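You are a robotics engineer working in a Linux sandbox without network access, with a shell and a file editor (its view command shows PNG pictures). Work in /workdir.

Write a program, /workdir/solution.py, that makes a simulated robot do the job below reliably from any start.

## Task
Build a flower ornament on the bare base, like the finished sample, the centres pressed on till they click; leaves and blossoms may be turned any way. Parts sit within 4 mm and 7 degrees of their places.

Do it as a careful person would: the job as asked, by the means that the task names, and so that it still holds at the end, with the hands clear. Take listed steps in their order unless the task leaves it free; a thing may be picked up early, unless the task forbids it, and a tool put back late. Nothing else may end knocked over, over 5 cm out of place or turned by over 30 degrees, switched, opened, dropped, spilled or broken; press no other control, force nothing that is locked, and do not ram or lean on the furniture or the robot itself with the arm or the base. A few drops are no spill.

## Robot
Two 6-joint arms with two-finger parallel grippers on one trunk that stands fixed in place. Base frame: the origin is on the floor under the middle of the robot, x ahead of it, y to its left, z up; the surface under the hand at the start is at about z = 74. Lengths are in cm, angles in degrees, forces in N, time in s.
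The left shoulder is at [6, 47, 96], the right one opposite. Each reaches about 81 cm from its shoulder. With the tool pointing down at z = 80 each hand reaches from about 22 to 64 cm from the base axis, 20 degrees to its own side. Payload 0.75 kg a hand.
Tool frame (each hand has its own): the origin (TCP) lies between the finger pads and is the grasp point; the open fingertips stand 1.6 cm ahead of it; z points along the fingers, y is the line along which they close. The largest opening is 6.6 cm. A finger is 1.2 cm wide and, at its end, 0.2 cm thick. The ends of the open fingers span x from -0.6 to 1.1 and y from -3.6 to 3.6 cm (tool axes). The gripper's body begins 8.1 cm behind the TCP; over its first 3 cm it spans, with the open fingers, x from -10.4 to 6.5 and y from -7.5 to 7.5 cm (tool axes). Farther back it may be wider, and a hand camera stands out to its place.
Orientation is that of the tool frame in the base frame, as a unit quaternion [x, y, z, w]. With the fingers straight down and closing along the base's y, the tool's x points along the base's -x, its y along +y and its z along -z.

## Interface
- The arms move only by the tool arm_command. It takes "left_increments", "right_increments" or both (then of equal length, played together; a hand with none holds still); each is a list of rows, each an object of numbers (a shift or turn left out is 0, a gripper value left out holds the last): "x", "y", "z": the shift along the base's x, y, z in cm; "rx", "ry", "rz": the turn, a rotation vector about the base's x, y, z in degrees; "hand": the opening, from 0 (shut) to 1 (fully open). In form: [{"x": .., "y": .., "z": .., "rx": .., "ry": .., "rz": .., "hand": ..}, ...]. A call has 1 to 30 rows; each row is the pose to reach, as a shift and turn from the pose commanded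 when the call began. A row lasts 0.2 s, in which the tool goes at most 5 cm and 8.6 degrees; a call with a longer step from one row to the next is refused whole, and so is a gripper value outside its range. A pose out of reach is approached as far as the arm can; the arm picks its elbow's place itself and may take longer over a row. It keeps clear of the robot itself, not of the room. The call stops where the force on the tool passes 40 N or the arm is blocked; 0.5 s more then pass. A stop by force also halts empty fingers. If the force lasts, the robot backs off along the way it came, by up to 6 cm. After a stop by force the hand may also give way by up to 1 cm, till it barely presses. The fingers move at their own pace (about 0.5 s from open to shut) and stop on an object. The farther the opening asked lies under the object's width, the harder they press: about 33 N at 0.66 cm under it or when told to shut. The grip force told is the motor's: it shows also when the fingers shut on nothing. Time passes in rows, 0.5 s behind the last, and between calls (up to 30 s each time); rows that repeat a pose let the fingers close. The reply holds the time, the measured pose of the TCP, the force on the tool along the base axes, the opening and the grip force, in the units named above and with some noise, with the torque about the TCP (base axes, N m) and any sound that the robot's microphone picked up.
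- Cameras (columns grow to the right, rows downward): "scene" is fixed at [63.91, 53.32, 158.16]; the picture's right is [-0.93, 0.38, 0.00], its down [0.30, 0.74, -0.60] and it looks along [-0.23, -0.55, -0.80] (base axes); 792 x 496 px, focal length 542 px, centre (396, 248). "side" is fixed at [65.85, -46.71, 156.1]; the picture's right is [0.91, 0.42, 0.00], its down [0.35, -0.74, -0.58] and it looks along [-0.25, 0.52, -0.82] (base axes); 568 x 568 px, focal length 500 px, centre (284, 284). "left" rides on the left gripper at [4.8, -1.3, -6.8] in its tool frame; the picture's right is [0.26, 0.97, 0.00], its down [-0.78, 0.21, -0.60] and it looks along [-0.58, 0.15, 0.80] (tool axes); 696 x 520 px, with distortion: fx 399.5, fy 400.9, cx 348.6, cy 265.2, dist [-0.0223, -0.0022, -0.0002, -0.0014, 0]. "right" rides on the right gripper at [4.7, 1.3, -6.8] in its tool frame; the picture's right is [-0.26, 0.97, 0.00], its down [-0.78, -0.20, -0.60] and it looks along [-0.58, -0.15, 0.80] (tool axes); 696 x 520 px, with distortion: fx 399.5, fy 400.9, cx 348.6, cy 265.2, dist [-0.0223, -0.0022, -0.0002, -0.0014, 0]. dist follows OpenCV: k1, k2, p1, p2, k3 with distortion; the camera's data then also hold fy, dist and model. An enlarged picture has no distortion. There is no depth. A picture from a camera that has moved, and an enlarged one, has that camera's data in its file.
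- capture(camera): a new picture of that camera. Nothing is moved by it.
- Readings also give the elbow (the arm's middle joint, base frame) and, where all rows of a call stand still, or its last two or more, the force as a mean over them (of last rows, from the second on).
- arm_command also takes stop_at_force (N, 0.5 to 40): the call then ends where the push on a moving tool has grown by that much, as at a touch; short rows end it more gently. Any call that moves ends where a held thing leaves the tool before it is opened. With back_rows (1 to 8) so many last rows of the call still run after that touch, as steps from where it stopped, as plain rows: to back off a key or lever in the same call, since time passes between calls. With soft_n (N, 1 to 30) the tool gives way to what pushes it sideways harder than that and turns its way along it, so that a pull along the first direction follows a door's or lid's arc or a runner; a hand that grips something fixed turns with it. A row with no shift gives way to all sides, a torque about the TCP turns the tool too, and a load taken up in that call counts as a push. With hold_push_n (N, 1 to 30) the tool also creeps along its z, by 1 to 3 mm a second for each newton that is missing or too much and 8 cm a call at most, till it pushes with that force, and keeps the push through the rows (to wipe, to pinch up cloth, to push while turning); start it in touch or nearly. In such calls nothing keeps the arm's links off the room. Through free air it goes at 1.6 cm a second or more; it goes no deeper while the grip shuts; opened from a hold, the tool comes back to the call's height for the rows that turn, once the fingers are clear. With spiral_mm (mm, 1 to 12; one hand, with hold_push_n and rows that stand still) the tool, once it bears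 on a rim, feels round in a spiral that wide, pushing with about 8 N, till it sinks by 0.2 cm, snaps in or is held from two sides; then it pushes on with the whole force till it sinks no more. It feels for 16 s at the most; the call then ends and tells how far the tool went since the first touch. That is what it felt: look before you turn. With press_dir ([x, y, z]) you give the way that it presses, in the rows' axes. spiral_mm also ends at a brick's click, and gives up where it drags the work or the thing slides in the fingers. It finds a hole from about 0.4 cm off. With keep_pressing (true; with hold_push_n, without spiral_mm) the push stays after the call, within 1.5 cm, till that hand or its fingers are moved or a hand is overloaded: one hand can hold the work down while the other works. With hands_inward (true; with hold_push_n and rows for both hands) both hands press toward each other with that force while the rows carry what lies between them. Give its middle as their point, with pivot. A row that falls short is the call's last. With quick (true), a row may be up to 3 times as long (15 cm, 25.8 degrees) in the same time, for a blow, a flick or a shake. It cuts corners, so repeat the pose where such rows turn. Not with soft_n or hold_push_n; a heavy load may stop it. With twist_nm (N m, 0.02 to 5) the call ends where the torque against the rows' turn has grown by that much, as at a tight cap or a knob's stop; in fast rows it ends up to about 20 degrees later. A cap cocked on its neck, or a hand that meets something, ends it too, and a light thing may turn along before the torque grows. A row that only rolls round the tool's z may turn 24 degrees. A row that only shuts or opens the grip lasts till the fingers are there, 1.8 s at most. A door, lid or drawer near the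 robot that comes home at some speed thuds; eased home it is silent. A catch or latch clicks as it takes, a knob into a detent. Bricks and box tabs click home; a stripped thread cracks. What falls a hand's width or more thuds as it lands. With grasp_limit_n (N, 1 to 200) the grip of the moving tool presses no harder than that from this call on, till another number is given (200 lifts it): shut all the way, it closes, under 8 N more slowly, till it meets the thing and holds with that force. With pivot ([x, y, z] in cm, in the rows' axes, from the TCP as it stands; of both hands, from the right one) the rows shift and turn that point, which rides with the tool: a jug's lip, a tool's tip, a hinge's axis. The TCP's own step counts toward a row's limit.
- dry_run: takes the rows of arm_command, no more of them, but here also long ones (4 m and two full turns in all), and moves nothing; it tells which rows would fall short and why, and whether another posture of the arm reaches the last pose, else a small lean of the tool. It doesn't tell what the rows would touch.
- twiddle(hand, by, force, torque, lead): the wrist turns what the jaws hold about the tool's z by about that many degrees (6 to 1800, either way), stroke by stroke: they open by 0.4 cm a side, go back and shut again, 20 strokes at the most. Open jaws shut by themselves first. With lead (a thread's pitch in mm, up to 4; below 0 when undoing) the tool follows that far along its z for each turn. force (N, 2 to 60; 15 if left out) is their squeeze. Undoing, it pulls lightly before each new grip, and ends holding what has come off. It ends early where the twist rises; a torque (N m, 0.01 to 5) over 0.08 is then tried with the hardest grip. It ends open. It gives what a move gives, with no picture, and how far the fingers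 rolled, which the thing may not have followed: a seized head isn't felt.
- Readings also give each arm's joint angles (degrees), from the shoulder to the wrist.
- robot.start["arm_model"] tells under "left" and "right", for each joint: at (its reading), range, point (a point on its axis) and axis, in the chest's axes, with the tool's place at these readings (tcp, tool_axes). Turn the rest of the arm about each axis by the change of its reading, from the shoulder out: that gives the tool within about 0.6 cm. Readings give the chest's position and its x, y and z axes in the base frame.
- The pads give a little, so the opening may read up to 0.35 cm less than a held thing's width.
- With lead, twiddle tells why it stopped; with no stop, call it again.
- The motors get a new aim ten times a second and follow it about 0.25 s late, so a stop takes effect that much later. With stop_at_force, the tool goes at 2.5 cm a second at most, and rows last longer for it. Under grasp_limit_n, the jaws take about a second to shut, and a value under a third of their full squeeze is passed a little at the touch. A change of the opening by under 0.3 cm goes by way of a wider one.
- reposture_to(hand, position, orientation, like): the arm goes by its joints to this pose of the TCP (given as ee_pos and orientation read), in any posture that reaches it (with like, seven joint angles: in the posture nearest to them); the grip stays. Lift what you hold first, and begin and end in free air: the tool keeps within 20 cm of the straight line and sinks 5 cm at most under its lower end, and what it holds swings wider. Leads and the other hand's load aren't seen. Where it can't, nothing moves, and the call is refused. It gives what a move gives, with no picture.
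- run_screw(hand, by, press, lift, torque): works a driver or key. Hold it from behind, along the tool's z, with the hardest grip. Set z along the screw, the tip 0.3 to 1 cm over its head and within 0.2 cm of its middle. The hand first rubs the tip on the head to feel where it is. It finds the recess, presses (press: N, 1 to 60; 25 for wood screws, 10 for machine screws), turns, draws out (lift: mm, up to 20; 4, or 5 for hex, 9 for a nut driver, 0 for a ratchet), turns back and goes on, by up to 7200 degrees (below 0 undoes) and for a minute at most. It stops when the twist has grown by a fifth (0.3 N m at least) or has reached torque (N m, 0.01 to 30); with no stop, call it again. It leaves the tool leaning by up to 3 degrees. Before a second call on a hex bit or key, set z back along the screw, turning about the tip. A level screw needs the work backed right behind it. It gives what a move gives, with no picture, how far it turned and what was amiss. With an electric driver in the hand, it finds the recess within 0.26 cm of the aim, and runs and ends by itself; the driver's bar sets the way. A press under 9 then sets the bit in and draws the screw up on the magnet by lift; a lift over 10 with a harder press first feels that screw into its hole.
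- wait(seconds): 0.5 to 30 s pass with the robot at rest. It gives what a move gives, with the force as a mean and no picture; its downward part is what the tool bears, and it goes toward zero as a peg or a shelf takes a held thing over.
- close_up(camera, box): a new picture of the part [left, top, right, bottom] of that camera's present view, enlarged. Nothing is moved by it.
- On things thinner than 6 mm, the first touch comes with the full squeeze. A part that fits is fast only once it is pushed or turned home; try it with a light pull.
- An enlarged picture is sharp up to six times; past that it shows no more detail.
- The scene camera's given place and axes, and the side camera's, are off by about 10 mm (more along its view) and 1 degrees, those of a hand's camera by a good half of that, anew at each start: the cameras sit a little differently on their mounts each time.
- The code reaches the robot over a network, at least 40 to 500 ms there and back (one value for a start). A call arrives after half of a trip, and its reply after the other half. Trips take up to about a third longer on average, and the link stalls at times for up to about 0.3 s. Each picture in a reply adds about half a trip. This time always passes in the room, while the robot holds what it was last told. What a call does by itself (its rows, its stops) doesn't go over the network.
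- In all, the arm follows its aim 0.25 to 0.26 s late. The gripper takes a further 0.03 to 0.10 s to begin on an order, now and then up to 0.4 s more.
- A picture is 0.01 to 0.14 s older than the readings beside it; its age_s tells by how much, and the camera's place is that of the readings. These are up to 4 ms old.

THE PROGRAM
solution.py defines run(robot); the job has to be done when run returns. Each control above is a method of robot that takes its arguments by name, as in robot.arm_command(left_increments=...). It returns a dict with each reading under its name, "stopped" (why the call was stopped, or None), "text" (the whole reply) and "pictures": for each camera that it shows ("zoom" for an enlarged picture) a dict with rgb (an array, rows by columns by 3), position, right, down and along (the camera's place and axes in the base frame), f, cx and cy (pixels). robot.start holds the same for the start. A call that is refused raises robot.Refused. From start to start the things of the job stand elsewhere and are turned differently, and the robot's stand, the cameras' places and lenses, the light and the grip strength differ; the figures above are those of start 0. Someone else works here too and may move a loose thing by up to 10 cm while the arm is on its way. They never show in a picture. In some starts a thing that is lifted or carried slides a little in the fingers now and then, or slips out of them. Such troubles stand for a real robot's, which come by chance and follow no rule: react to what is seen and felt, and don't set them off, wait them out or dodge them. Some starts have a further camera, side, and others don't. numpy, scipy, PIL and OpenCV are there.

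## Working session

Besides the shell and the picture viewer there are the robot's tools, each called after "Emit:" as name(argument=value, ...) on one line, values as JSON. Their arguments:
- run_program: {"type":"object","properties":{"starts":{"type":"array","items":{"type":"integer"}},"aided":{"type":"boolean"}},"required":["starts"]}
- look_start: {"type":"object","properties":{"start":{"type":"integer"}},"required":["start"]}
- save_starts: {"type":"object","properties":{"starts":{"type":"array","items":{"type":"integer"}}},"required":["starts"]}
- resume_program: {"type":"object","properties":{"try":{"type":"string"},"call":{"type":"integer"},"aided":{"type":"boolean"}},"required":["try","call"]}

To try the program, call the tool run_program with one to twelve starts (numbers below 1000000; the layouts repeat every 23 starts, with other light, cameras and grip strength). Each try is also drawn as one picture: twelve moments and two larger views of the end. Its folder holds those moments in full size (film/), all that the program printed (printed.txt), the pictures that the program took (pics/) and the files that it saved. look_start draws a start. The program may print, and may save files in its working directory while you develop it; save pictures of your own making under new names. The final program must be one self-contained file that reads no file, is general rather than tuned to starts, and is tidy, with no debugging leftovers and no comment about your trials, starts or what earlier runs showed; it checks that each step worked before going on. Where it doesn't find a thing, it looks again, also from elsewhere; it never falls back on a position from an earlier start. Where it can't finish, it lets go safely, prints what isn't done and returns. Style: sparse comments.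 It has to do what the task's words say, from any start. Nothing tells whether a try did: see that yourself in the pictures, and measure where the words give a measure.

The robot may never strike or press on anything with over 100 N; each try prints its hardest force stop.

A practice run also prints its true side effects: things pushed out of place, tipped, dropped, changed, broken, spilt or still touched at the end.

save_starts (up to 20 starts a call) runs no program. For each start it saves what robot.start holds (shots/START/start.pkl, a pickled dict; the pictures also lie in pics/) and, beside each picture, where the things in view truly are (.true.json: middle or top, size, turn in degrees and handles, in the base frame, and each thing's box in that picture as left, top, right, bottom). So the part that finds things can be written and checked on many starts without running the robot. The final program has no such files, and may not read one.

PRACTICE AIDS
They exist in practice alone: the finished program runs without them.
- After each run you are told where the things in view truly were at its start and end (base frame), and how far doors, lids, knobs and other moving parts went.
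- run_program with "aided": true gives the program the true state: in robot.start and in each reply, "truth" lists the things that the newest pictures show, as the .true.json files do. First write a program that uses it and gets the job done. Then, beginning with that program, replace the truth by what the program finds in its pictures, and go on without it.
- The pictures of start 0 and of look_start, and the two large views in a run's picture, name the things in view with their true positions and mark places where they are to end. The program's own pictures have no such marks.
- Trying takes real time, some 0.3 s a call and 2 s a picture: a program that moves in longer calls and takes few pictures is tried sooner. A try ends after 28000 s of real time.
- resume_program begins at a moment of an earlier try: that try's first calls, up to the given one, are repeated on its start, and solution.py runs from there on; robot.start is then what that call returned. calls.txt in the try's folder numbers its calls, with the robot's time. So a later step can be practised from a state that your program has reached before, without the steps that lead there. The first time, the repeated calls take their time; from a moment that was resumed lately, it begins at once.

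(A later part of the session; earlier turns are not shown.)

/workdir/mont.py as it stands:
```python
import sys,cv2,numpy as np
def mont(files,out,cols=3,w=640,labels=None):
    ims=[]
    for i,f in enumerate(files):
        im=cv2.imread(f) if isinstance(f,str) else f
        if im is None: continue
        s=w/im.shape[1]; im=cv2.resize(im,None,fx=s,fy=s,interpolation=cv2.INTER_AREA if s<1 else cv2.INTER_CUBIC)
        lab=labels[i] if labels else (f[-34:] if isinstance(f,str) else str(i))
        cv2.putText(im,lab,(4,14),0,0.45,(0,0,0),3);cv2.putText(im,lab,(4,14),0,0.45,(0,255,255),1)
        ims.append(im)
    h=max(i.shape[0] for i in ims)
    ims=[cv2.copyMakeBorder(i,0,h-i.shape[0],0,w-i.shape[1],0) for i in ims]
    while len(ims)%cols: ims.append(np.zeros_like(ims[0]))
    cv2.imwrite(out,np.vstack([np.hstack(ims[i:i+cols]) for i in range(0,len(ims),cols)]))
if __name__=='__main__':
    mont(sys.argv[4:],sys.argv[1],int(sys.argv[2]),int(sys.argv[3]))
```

View /workdir/v/a.png

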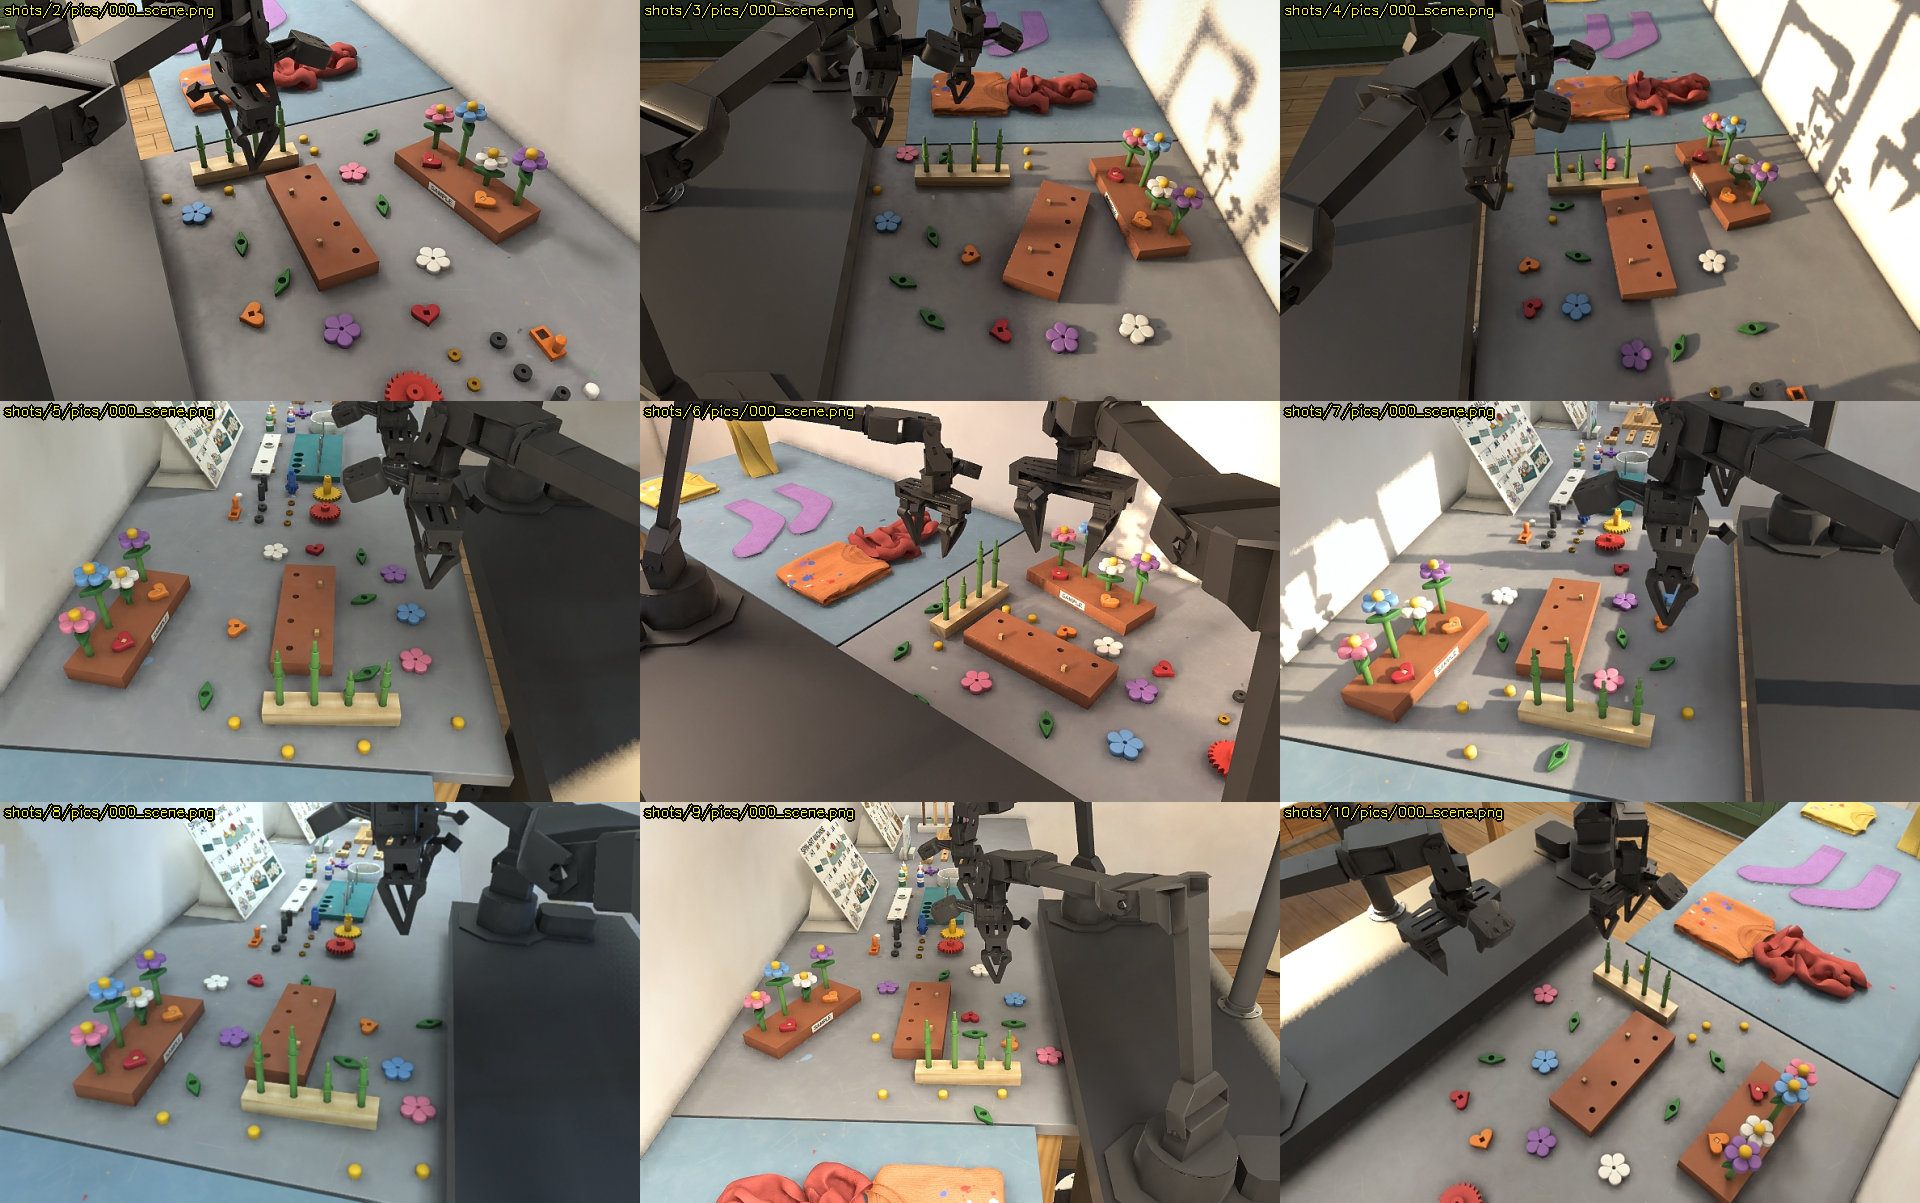

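```bash
cd /workdir; python3 mont.py v/a.png 3 640 $(for s in 11 12 13 14 15 16 17 18 19 20 21 22; do echo shots/$s/pics/000_scene.png; done); python3 -c "import matplotlib; print(matplotlib.__version__)"; pip list 2>/dev/null; which gcc g++ cc; cat > lay2.py <<'E'
import json,glob,pickle,numpy as np,cv2
def truth(s):
    T={}
    for f in glob.glob(f'shots/{s}/pics/*.true.json'):
        for t in json.load(open(f))['things']:
            T[(t['name'],tuple(t['centre']))]=t
    return list(T.values())
if __name__=='__main__':
  R={}
  for s in range(23):
    T=truth(s)
    for t in T: R.setdefault(t['name'],[]).append(t['centre'][:2]+[t['yaw']])
    P=np.array([t['centre'][:2] for t in T if 'stem' not in t['name'] and 'base' not in t['name']])
    D=np.linalg.norm(P[:,None]-P[None],axis=2)+np.eye(len(P))*99
    print(s,D.min().round(1))
  for n,v in R.items():
    v=np.array(v);print(n,v.min(0),v.max(0))
  for n in R:
    if 'heart' in n: print(n,R[n])
E
python3 lay2.py
```

```text
0 7.2
1 6.6
2 8.0
3 9.2
4 7.7
5 7.7
6 5.7
7 9.8
8 8.8
9 7.1
10 10.2
11 6.6
12 7.4
13 6.6
14 7.0
15 8.1
16 6.8
17 6.9
18 8.9
19 6.6
20 8.9
21 9.1
22 7.0
bare clay base [  44.1  -13.  -114. ] [56.7  6.6 96. ]
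short stem [  28.1    8.5 -104. ] [ 42.9  31.5 -79. ]
clay leaf pair [  21.   -35.3 -168. ] [ 68.7  29.2 179. ]
pink clay blossom [  20.3  -17.2 -171. ] [ 57.   34.9 148. ]
tallest stem [  38.9    8.6 -104. ] [ 53.7  31.8 -79. ]
blue clay blossom [  20.6  -28.1 -171. ] [ 38.6  26.1 167. ]
shortest stem [  33.5    8.5 -104. ] [ 48.3  31.7 -79. ]
white clay blossom [  29.2  -34.2 -175. ] [ 68.8  -6.3 169. ]
tall stem [  44.3    8.6 -104. ] [ 59.1  32.  -79. ]
purple clay blossom [  28.2  -33.3 -157. ] [ 73.1  -2.1 170. ]
red heart bead [  27.4  -37.2 -179. ] [ 67.    9.2 172. ]
orange heart bead [  19.7  -22.4 -172. ] [ 63.6   7.  162. ]
flower centre [  18.9   -4.7 -142. ] [ 64.3  39.2 164. ]
red heart bead [[64.3, -22.2, -102.0], [27.4, -5.0, -4.0], [53.0, -31.0, -19.0], [44.3, -25.9, -82.0], [27.7, -13.2, -127.0], [50.6, -32.1, -163.0], [58.8, -26.1, -7.0], [45.1, -37.2, 60.0], [60.4, -22.7, 116.0], [37.7, -7.6, -5.0], [28.3, -19.2, 172.0], [56.0, -30.1, 89.0], [52.9, -23.8, -179.0], [43.2, -33.1, -171.0], [57.0, -1.4, -1.0], [61.2, 9.2, 85.0], [61.5, -7.5, -60.0], [52.6, -28.3, 95.0], [60.5, -32.1, -57.0], [44.5, -35.6, -112.0], [47.4, -28.4, -80.0], [63.1, -2.3, 104.0], [67.0, -21.6, 28.0]]
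orange heart bead [[29.3, 4.9, -147.0], [35.6, 4.3, -26.0], [28.1, -21.0, -94.0], [40.3, -9.3, 73.0], [27.6, -3.2, -172.0], [63.6, -5.5, -82.0], [57.3, -5.5, 145.0], [32.9, -18.5, -73.0], [32.6, -11.3, -72.0], [28.9, 2.8, 102.0], [38.3, -22.4, 71.0], [45.9, -21.2, 91.0], [43.4, -18.5, -49.0], [40.9, -21.0, 162.0], [33.2, -1.8, -7.0], [19.7, -9.1, -63.0], [28.9, -6.7, -132.0], [61.0, 7.0, -15.0], [32.6, -14.5, -155.0], [39.1, -19.0, 75.0], [25.6, -13.3, -71.0], [36.8, -4.6, 51.0], [40.2, -20.3, 15.0]]Traceback (most recent call last):
  File "<string>", line 1, in <module>
    import matplotlib; print(matplotlib.__version__)
    ^^^^^^^^^^^^^^^^^
ModuleNotFoundError: No module named 'matplotlib'
which: no gcc in (/usr/local/sbin:/usr/local/bin:/usr/sbin:/usr/bin:/sbin:/bin)
which: no g++ in (/usr/local/sbin:/usr/local/bin:/usr/sbin:/usr/bin:/sbin:/bin)
which: no cc in (/usr/local/sbin:/usr/local/bin:/usr/sbin:/usr/bin:/sbin:/bin)
```

View /workdir/v/a.png

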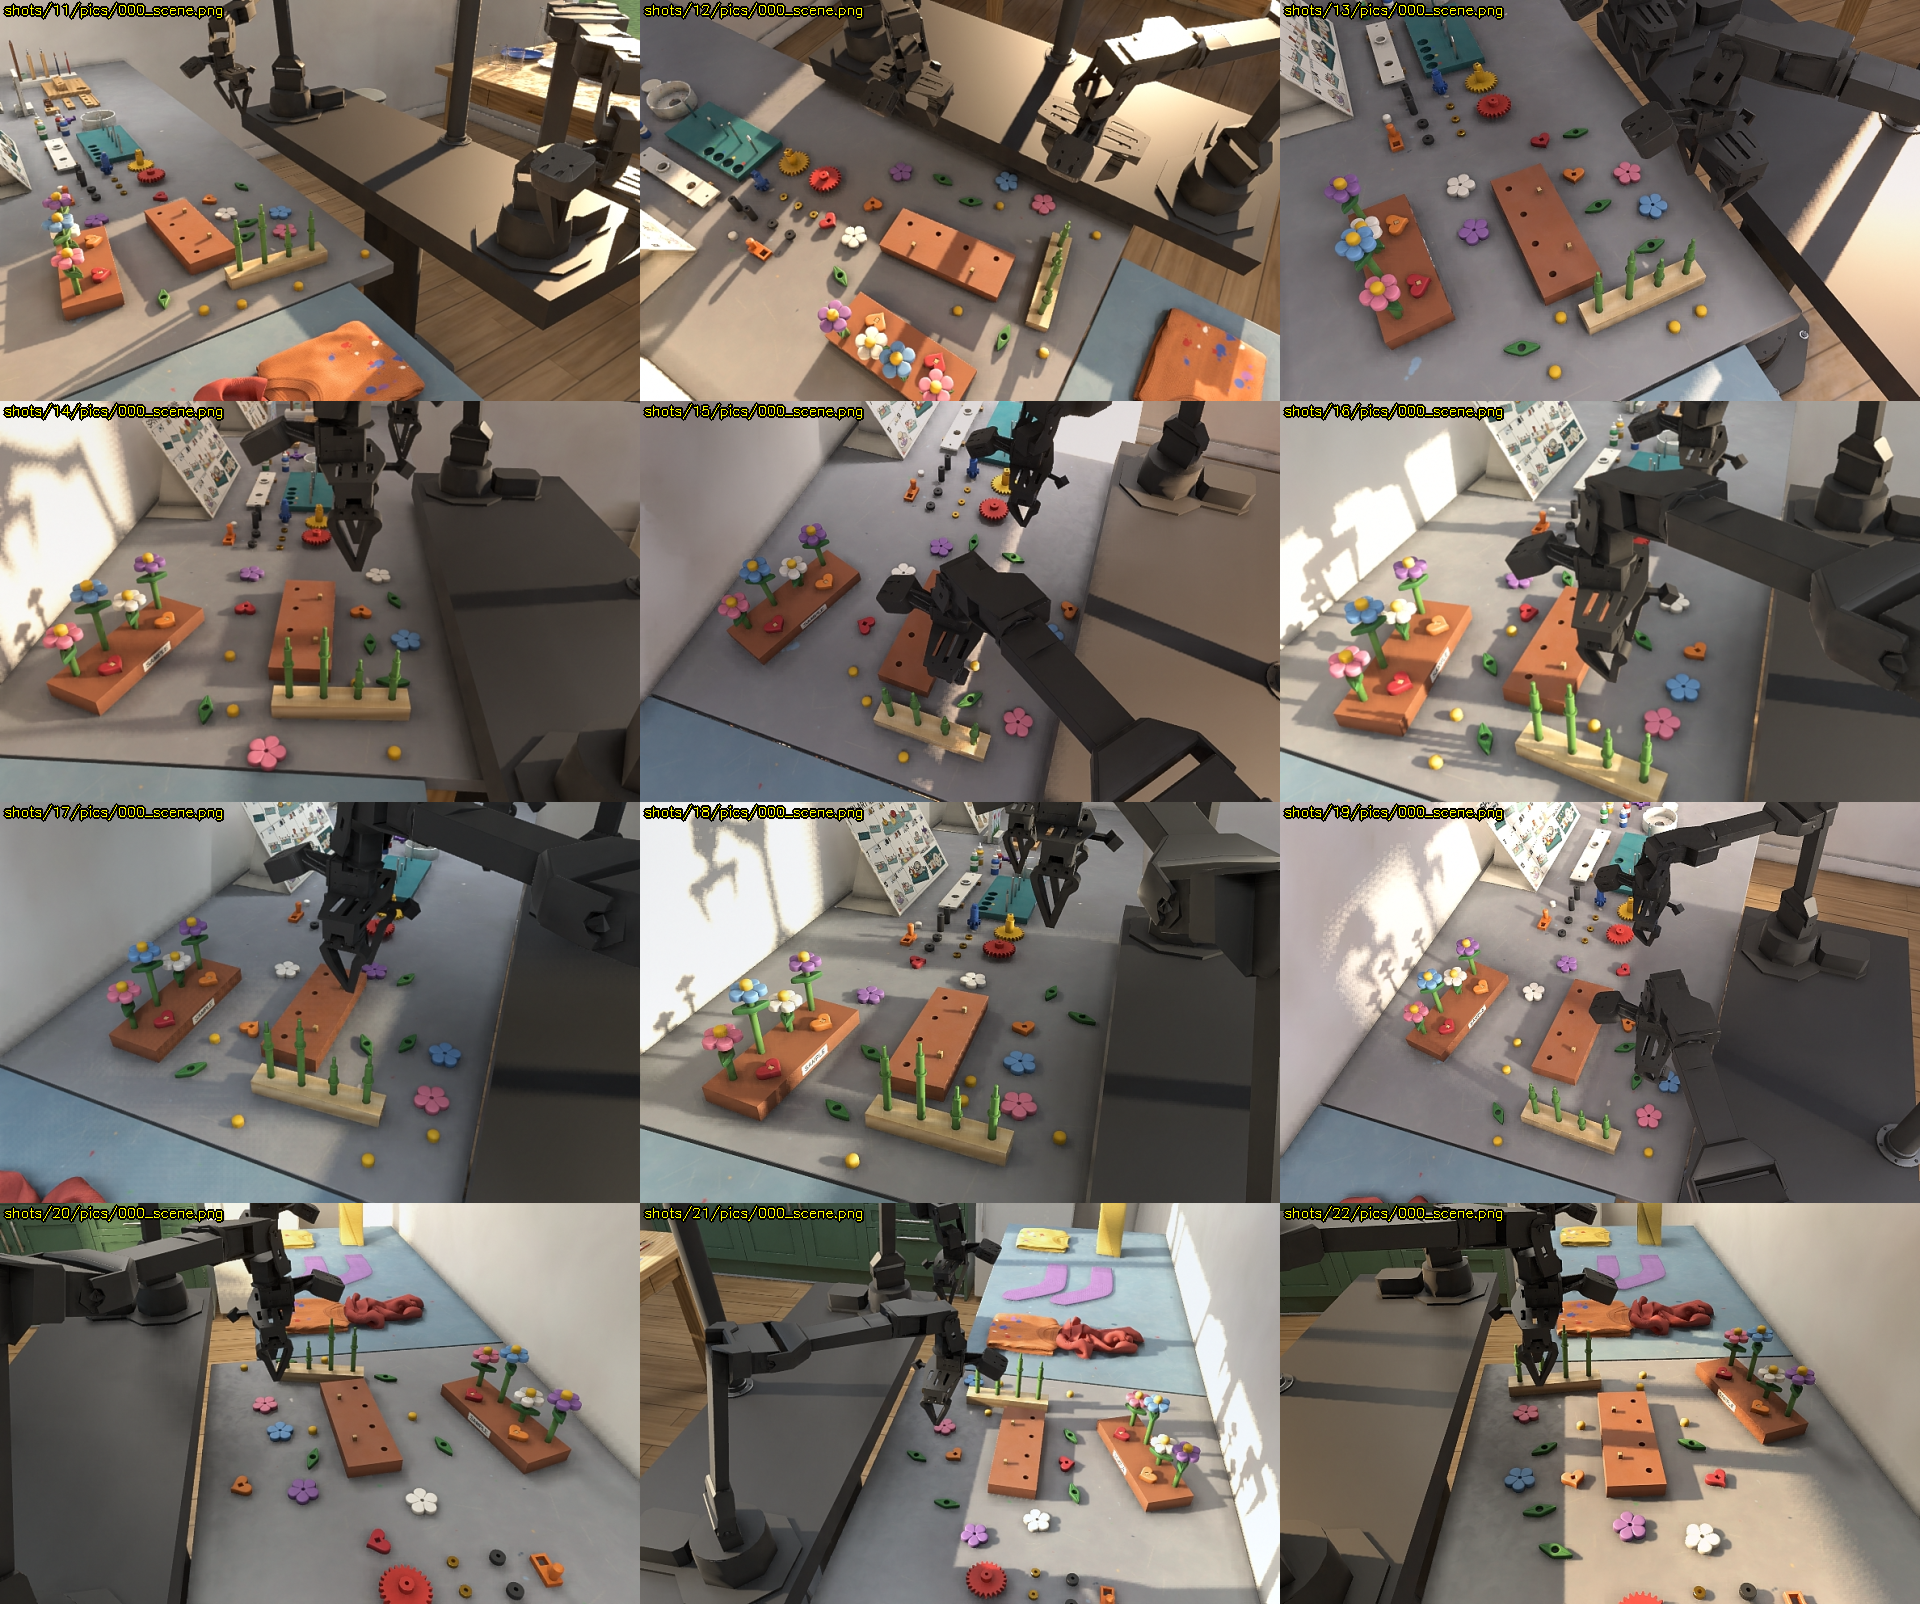

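```bash
cd /workdir; cat > devlib.py <<'E'
import numpy as np, pickle, time, os
from scipy.spatial.transform import Rotation as Rot
SH={'left':np.array([6,47,96.]),'right':np.array([6,-47,96.])}
def unit(v): v=np.array(v,float); return v/np.linalg.norm(v)
def tool_R(az,tilt,roll=0):
    a,t=np.radians([az,tilt])
    r=np.array([np.cos(a),np.sin(a),0]); y=np.array([-np.sin(a),np.cos(a),0])
    z=r*np.sin(t)+np.array([0,0,-np.cos(t)])
    return np.column_stack([np.cross(y,z),y,z])@Rot.from_euler('z',roll,degrees=True).as_matrix()
def radial(h,p): d=np.array(p[:2])-SH[h][:2]; return np.degrees(np.arctan2(d[1],d[0]))
class Dev:
    def __init__(s,robot): s.r=robot; s.last=robot.start; s.log=[]; s.n=0
    def pose(s,h): return np.array(s.last[h+'_ee_pos']),Rot.from_quat(s.last[h+'_orientation']).as_matrix()
    def cmd(s,**k):
        t=time.time(); s.last=s.r.arm_command(**k); s.dt=time.time()-t; return s.last
    def step(s,h,d=(0,0,0),rv=(0,0,0),hand=None,v=3.,w=7.,hold=0,**k):
        d=np.array(d,float);rv=np.array(rv,float)
        n=max(1,int(np.ceil(max(np.linalg.norm(d)/v,np.linalg.norm(rv)/w))))
        if n>28:
            s.step(h,d/2,rv/2,hand,v,w,0,**k); return s.step(h,d/2,rv/2,hand,v,w,hold,**k)
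        rows=[]
        for i in list(range(1,n+1))+[n]*hold:
            r=dict(zip(('x','y','z','rx','ry','rz'),map(float,np.r_[d,rv]*i/n)))
            if hand is not None: r['hand']=hand
            rows.append(r)
        return s.cmd(**{h+'_increments':rows},**k)
    def go(s,h,p,R=None,hand=None,it=1,**k):
        for i in range(it):
            p0,R0=s.pose(h); R=R0 if R is None else R
            s.step(h,np.array(p)-p0,Rot.from_matrix(R@R0.T).as_rotvec(degrees=True),hand,**k)
            p1,R1=s.pose(h)
            print(h,'go',np.round(p,2),'err',np.round(p1-p,2),np.round(Rot.from_matrix(R1@R.T).as_rotvec(degrees=True),2),'F',s.last[h+'_contact_force'],'q',s.last[h+'_joint angles'],s.last['stopped'],'t',s.last['time'],'dt %.1f'%s.dt,list(s.last.get('pictures',{})))
    def keep(s,tag,r):
        s.log.append((tag,r)); return r
    def cap(s,c,tag=''):
        t=time.time(); r=s.r.capture(camera=c); print('cap',c,tag,'%.1f'%(time.time()-t),r.get('time')); return s.keep((tag,c),r)
    def zoom(s,c,box,tag=''):
        t=time.time(); r=s.r.close_up(camera=c,box=[int(b) for b in box]); print('zoom',c,tag,'%.1f'%(time.time()-t),r.get('time'),r['pictures']['zoom']['rgb'].shape); return s.keep((tag,c,'zoom'),r)
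    def save(s,n='log.pkl'): pickle.dump(s.log,open(n,'wb'))
def proj(c,P):
    P=np.array(P,float)-c['position']; z=P@c['along']
    return np.stack([c['cx']+c['f']*(P@c['right'])/z,c['cy']+c['f']*(P@c['down'])/z],-1)
E
cat > explore1.py <<'E'
def run(robot):
    print(os.getcwd(),os.listdir('.'))
    D=Dev(robot)
    S=robot.start['pictures']
    print(robot.start.get('truth') and len(robot.start['truth']))
    D.zoom('scene',[60,180,260,390],'sample')
    D.zoom('side',[380,340,568,510],'sample')
    D.zoom('right',[350,340,550,505],'sample')
    D.zoom('left',[300,80,500,380],'stems')
    print(D.last['text'][:0]); print(D.log[-1][1]['text']); print({k:v for k,v in D.log[-1][1]['pictures']['zoom'].items() if k!='rgb'})
    p=[30,24,96]; D.go('left',p,tool_R(radial('left',p),20),it=2)
    print(D.last['text'])
    p=[44,-8,84]; D.go('right',p,tool_R(radial('right',p),20),it=3)
    D.cap('right','base')
    p=[62,-10,90]; D.go('right',p,tool_R(radial('right',p),45),it=3)
    D.cap('right','sample')
    p=[28,-14,100]; D.go('right',p,tool_R(radial('right',p),20),it=1)
    p=[36,30,88]; D.go('left',p,tool_R(-60,45),it=3)
    D.cap('left','stems')
    D.save()
E
cat devlib.py explore1.py > solution.py
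```

```text
(no output)
```

Emit:
run_program(starts=[0], aided=true)

```text
start 0: the program ran to its end; ended at 21 s after 19 calls; force stops 0; side effects: none; picture: runs/004_start0/film.png
truly, at the start (base frame, cm): bare clay base middle [51.3, -0.5, 76.2], turned -90.0 degrees; short stem middle [35.4, 20.7, 80.7], turned -100.0 degrees; clay leaf pair middle [64.7, 17.5, 74.5], turned 99.0 degrees; pink clay blossom middle [46.0, 29.6, 74.5], turned 67.0 degrees; tallest stem middle [46.0, 18.9, 82.7], turned -100.0 degrees; clay leaf pair middle [39.9, 6.6, 74.5], turned 2.0 degrees; blue clay blossom middle [38.6, -0.5, 74.5], turned -58.0 degrees; shortest stem middle [40.7, 19.8, 79.7], turned -100.0 degrees; clay leaf pair middle [54.1, -22.3, 74.5], turned 11.0 degrees; white clay blossom middle [39.4, -16.5, 74.5], turned 169.0 degrees; tall stem middle [51.3, 17.9, 81.7], turned -100.0 degrees; clay leaf pair middle [62.6, 10.1, 74.5], turned 6.0 degrees; purple clay blossom middle [28.2, -21.2, 74.5], turned -94.0 degrees; red heart bead middle [64.3, -22.2, 74.6], turned -102.0 degrees; orange heart bead middle [29.3, 4.9, 74.6], turned -147.0 degrees; flower centre middle [27.9, 15.7, 74.7], turned 5.0 degrees
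truly, at the end (base frame, cm): bare clay base middle [51.3, -0.5, 76.2], turned -90.0 degrees; short stem middle [35.4, 20.7, 80.7], turned -100.0 degrees; clay leaf pair middle [64.7, 17.5, 74.5], turned 99.0 degrees; pink clay blossom middle [46.0, 29.6, 74.5], turned 67.0 degrees; tallest stem middle [46.0, 18.9, 82.7], turned -100.0 degrees; clay leaf pair middle [39.9, 6.6, 74.5], turned 2.0 degrees; blue clay blossom middle [38.6, -0.5, 74.5], turned -58.0 degrees; shortest stem middle [40.7, 19.8, 79.7], turned -100.0 degrees; clay leaf pair middle [54.1, -22.3, 74.5], turned 11.0 degrees; white clay blossom middle [39.4, -16.5, 74.5], turned 169.0 degrees; tall stem middle [51.3, 17.9, 81.7], turned -100.0 degrees; clay leaf pair middle [62.6, 10.1, 74.5], turned 6.0 degrees; purple clay blossom middle [28.2, -21.2, 74.5], turned -94.0 degrees; red heart bead middle [64.3, -22.2, 74.6], turned -102.0 degrees; orange heart bead middle [29.3, 4.9, 74.6], turned -147.0 degrees; flower centre middle [27.9, 15.7, 74.7], turned 5.0 degrees
t 3.6 dt 1.8 []
left go [30 24 96] err [0.16 0.12 0.01] [-0.29  0.02  0.1 ] F [2.2, -1.1, 0.4] q [43.3, -13.5, 0.0, 126.6, 0.4, 46.7, -0.6] None t 4.6 dt 0.6 []
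time: 4.6
left_ee_pos: [30.16, 24.12, 96.01]
left_orientation: [0.366, 0.914, -0.067, 0.162]
left_contact_force: [2.2, -1.1, 0.4]
left_torque: [0.0, 0.03, -0.04]
left_opening: 6.62
left_grip_force: 0.0
left_joint angles: [43.3, -13.5, 0.0, 126.6, 0.4, 46.7, -0.6]
left_elbow: [5.25, 47.71, 126.74]
right_ee_pos: [26.27, -12.06, 108.6]
right_orientation: [-0.002, 1.0, -0.007, -0.006]
right_contact_force: [-0.5, 0.9, 1.1]
right_torque: [-0.03, -0.01, 0.01]
right_opening: 6.61
right_grip_force: 0.0
right_joint angles: [59.8, 9.9, 0.0, 72.3, 0.2, 98.8, 59.5]
right_elbow: [11.58, -37.53, 124.45]
left joints allow a turn about the tool's z of: [170.0, -170.0]
chest position: [-0.01, -0.0, 96.0]
chest axes: [[1.0, 0.0, 0.0], [0.0, 1.0, 0.0], [0.0, 0.0, 1.0]]
right go [44 -8 84] err [-0.66 -0.61 -0.24] [-0.31  1.35  0.34] F [-3.5, -3.3, 1.0] q [45.4, 32.8, 0.0, 87.9, 1.5, 40.5, -1.6] None t 7.5 dt 1.8 []
right go [44 -8 84] err [ 0.21 -0.14  0.  ] [ 0.08  0.05 -0.2 ] F [-2.1, -1.8, -0.2] q [45.4, 33.8, 0.0, 86.0, 0.2, 40.2, -0.3] None t 8.5 dt 1.3 []
right go [44 -8 84] err [ 0.24 -0.1   0.02] [ 0.21 -0.02 -0.09] F [-3.0, -2.1, 1.1] q [45.4, 33.8, 0.0, 86.0, 0.2, 40.1, -0.3] None t 9.4 dt 0.8 []
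cap right base 1.4 None
right go [ 62 -10  90] err [-0.47  0.52 -0.68] [-0.68  0.19  0.52] F [-3.4, -1.8, 1.4] q [34.2, 43.1, 0.0, 66.9, -1.0, 25.5, 0.8] None t 11.9 dt 1.5 []
right go [ 62 -10  90] err [-0.03  0.21 -0.44] [ 0.01  0.07 -0.1 ] F [-1.4, -0.4, 0.2] q [33.7, 43.2, 0.0, 66.5, -0.4, 25.4, 0.6] None t 12.9 dt 0.6 []
right go [ 62 -10  90] err [ 0.06  0.04 -0.45] [ 0.03  0.34 -0.06] F [-0.3, 0.0, -2.0] q [33.4, 43.2, 0.0, 66.5, 0.2, 25.6, -0.1] None t 13.9 dt 1.5 []
cap right sample 1.3 None
right go [ 28 -14 100] err [ 0.91 -0.07  1.44] [ 1.05 -0.84 -0.38] F [1.9, 1.7, 0.6] q [55.1, -4.6, 0.0, 106.7, 0.3, 56.6, -1.0] None t 17.4 dt 2.8 []
left go [36 30 88] err [ 0.02 -0.25  0.62] [-0.46 -0.5  -0.5 ] F [0.5, 0.4, 0.9] q [12.0, -1.9, 0.0, 143.8, 83.6, 32.4, -121.0] None t 19.1 dt 1.6 []
left go [36 30 88] err [-0.02 -0.15  0.07] [-0.53 -0.06 -0.05] F [1.1, -0.5, 0.9] q [11.8, -1.0, 0.0, 144.1, 85.3, 32.4, -122.6] None t 20.1 dt 1.5 []
left go [36 30 88] err [-0.02 -0.01 -0.11] [-0.26  0.2  -0.03] F [-0.2, -1.1, 0.1] q [11.6, -0.8, 0.0, 144.2, 85.0, 32.2, -122.5] None t 21.0 dt 0.9 []
cap left stems 1.7 None
```

```bash
cd /workdir; ls -R runs/004_start0; head -30 runs/004_start0/printed.txt; cat runs/004_start0/calls.txt
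```

```text
runs/004_start0:
calls.txt
film
film.png
log.pkl
pics
printed.txt
solution.py

runs/004_start0/film:
00_0s.png
01_0s.png
02_8s.png
03_8s.png
04_8s.png
05_13s.png
06_13s.png
07_19s.png
08_19s.png
09_19s.png
10_21s.png
11_21s.png

runs/004_start0/pics:
000_left.json
000_left.png
000_right.json
000_right.png
000_scene.json
000_scene.png
000_side.json
000_side.png
001_zoom.json
001_zoom.png
002_zoom.json
002_zoom.png
003_zoom.json
003_zoom.png
004_zoom.json
004_zoom.png
011_right.json
011_right.png
016_right.json
016_right.png
022_left.json
022_left.png
/workdir/runs/004_start0 ['.link', 'solution.py', 'printed.txt', 'pics']
16
zoom scene sample 1.3 None (496, 792, 3)
zoom side sample 0.9 None (568, 568, 3)
zoom right sample 1.3 None (517, 696, 3)
zoom left stems 1.2 None (517, 696, 3)

1.72 times; it has an f, cx and cy of its own
{'position': array([ 28.38,  10.99, 105.92]), 'right': array([-0.2527,  0.9672,  0.0259]), 'down': array([0.7868, 0.1897, 0.5874]), 'along': array([ 0.5632,  0.1688, -0.8089]), 'f': 685.5, 'cx': 258.4, 'cy': 319.5, 'age_s': 0.048}
left go [30 24 96] err [-0.08 -0.08  0.28] [-0.17  1.06 -0.34] F [1.6, -2.1, 0.4] q [43.4, -13.3, 0.0, 125.7, 1.4, 48.3, -1.4] None t 3.6 dt 1.8 []
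left go [30 24 96] err [0.16 0.12 0.01] [-0.29  0.02  0.1 ] F [2.2, -1.1, 0.4] q [43.3, -13.5, 0.0, 126.6, 0.4, 46.7, -0.6] None t 4.6 dt 0.6 []
time: 4.6
left_ee_pos: [30.16, 24.12, 96.01]
left_orientation: [0.366, 0.914, -0.067, 0.162]
left_contact_force: [2.2, -1.1, 0.4]
left_torque: [0.0, 0.03, -0.04]
left_opening: 6.62
left_grip_force: 0.0
left_joint angles: [43.3, -13.5, 0.0, 126.6, 0.4, 46.7, -0.6]
left_elbow: [5.25, 47.71, 126.74]
right_ee_pos: [26.27, -12.06, 108.6]
right_orientation: [-0.002, 1.0, -0.007, -0.006]
right_contact_force: [-0.5, 0.9, 1.1]
right_torque: [-0.03, -0.01, 0.01]
right_opening: 6.61
right_grip_force: 0.0
right_joint angles: [59.8, 9.9, 0.0, 72.3, 0.2, 98.8, 59.5]
right_elbow: [11.58, -37.53, 124.45]
left joints allow a turn about the tool's z of: [170.0, -170.0]
chest position: [-0.01, -0.0, 96.0]
1 0.2 s close_up
2 0.5 s close_up
3 0.9 s close_up
4 1.3 s close_up
5 3.6 s arm_command
6 4.6 s arm_command
7 7.5 s arm_command
8 8.5 s arm_command
9 9.4 s arm_command
10 9.7 s capture
11 11.9 s arm_command
12 12.9 s arm_command
13 13.9 s arm_command
14 14.1 s capture
15 17.4 s arm_command
16 19.1 s arm_command
17 20.1 s arm_command
18 21.0 s arm_command
19 21.3 s capture
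```

```bash
cd /workdir; python3 mont.py v/a.png 2 900 runs/004_start0/pics/00[1-4]_zoom.png;  python3 mont.py v/b.png 2 900 runs/004_start0/pics/0[12]*.png
```

```text
(no output)
```

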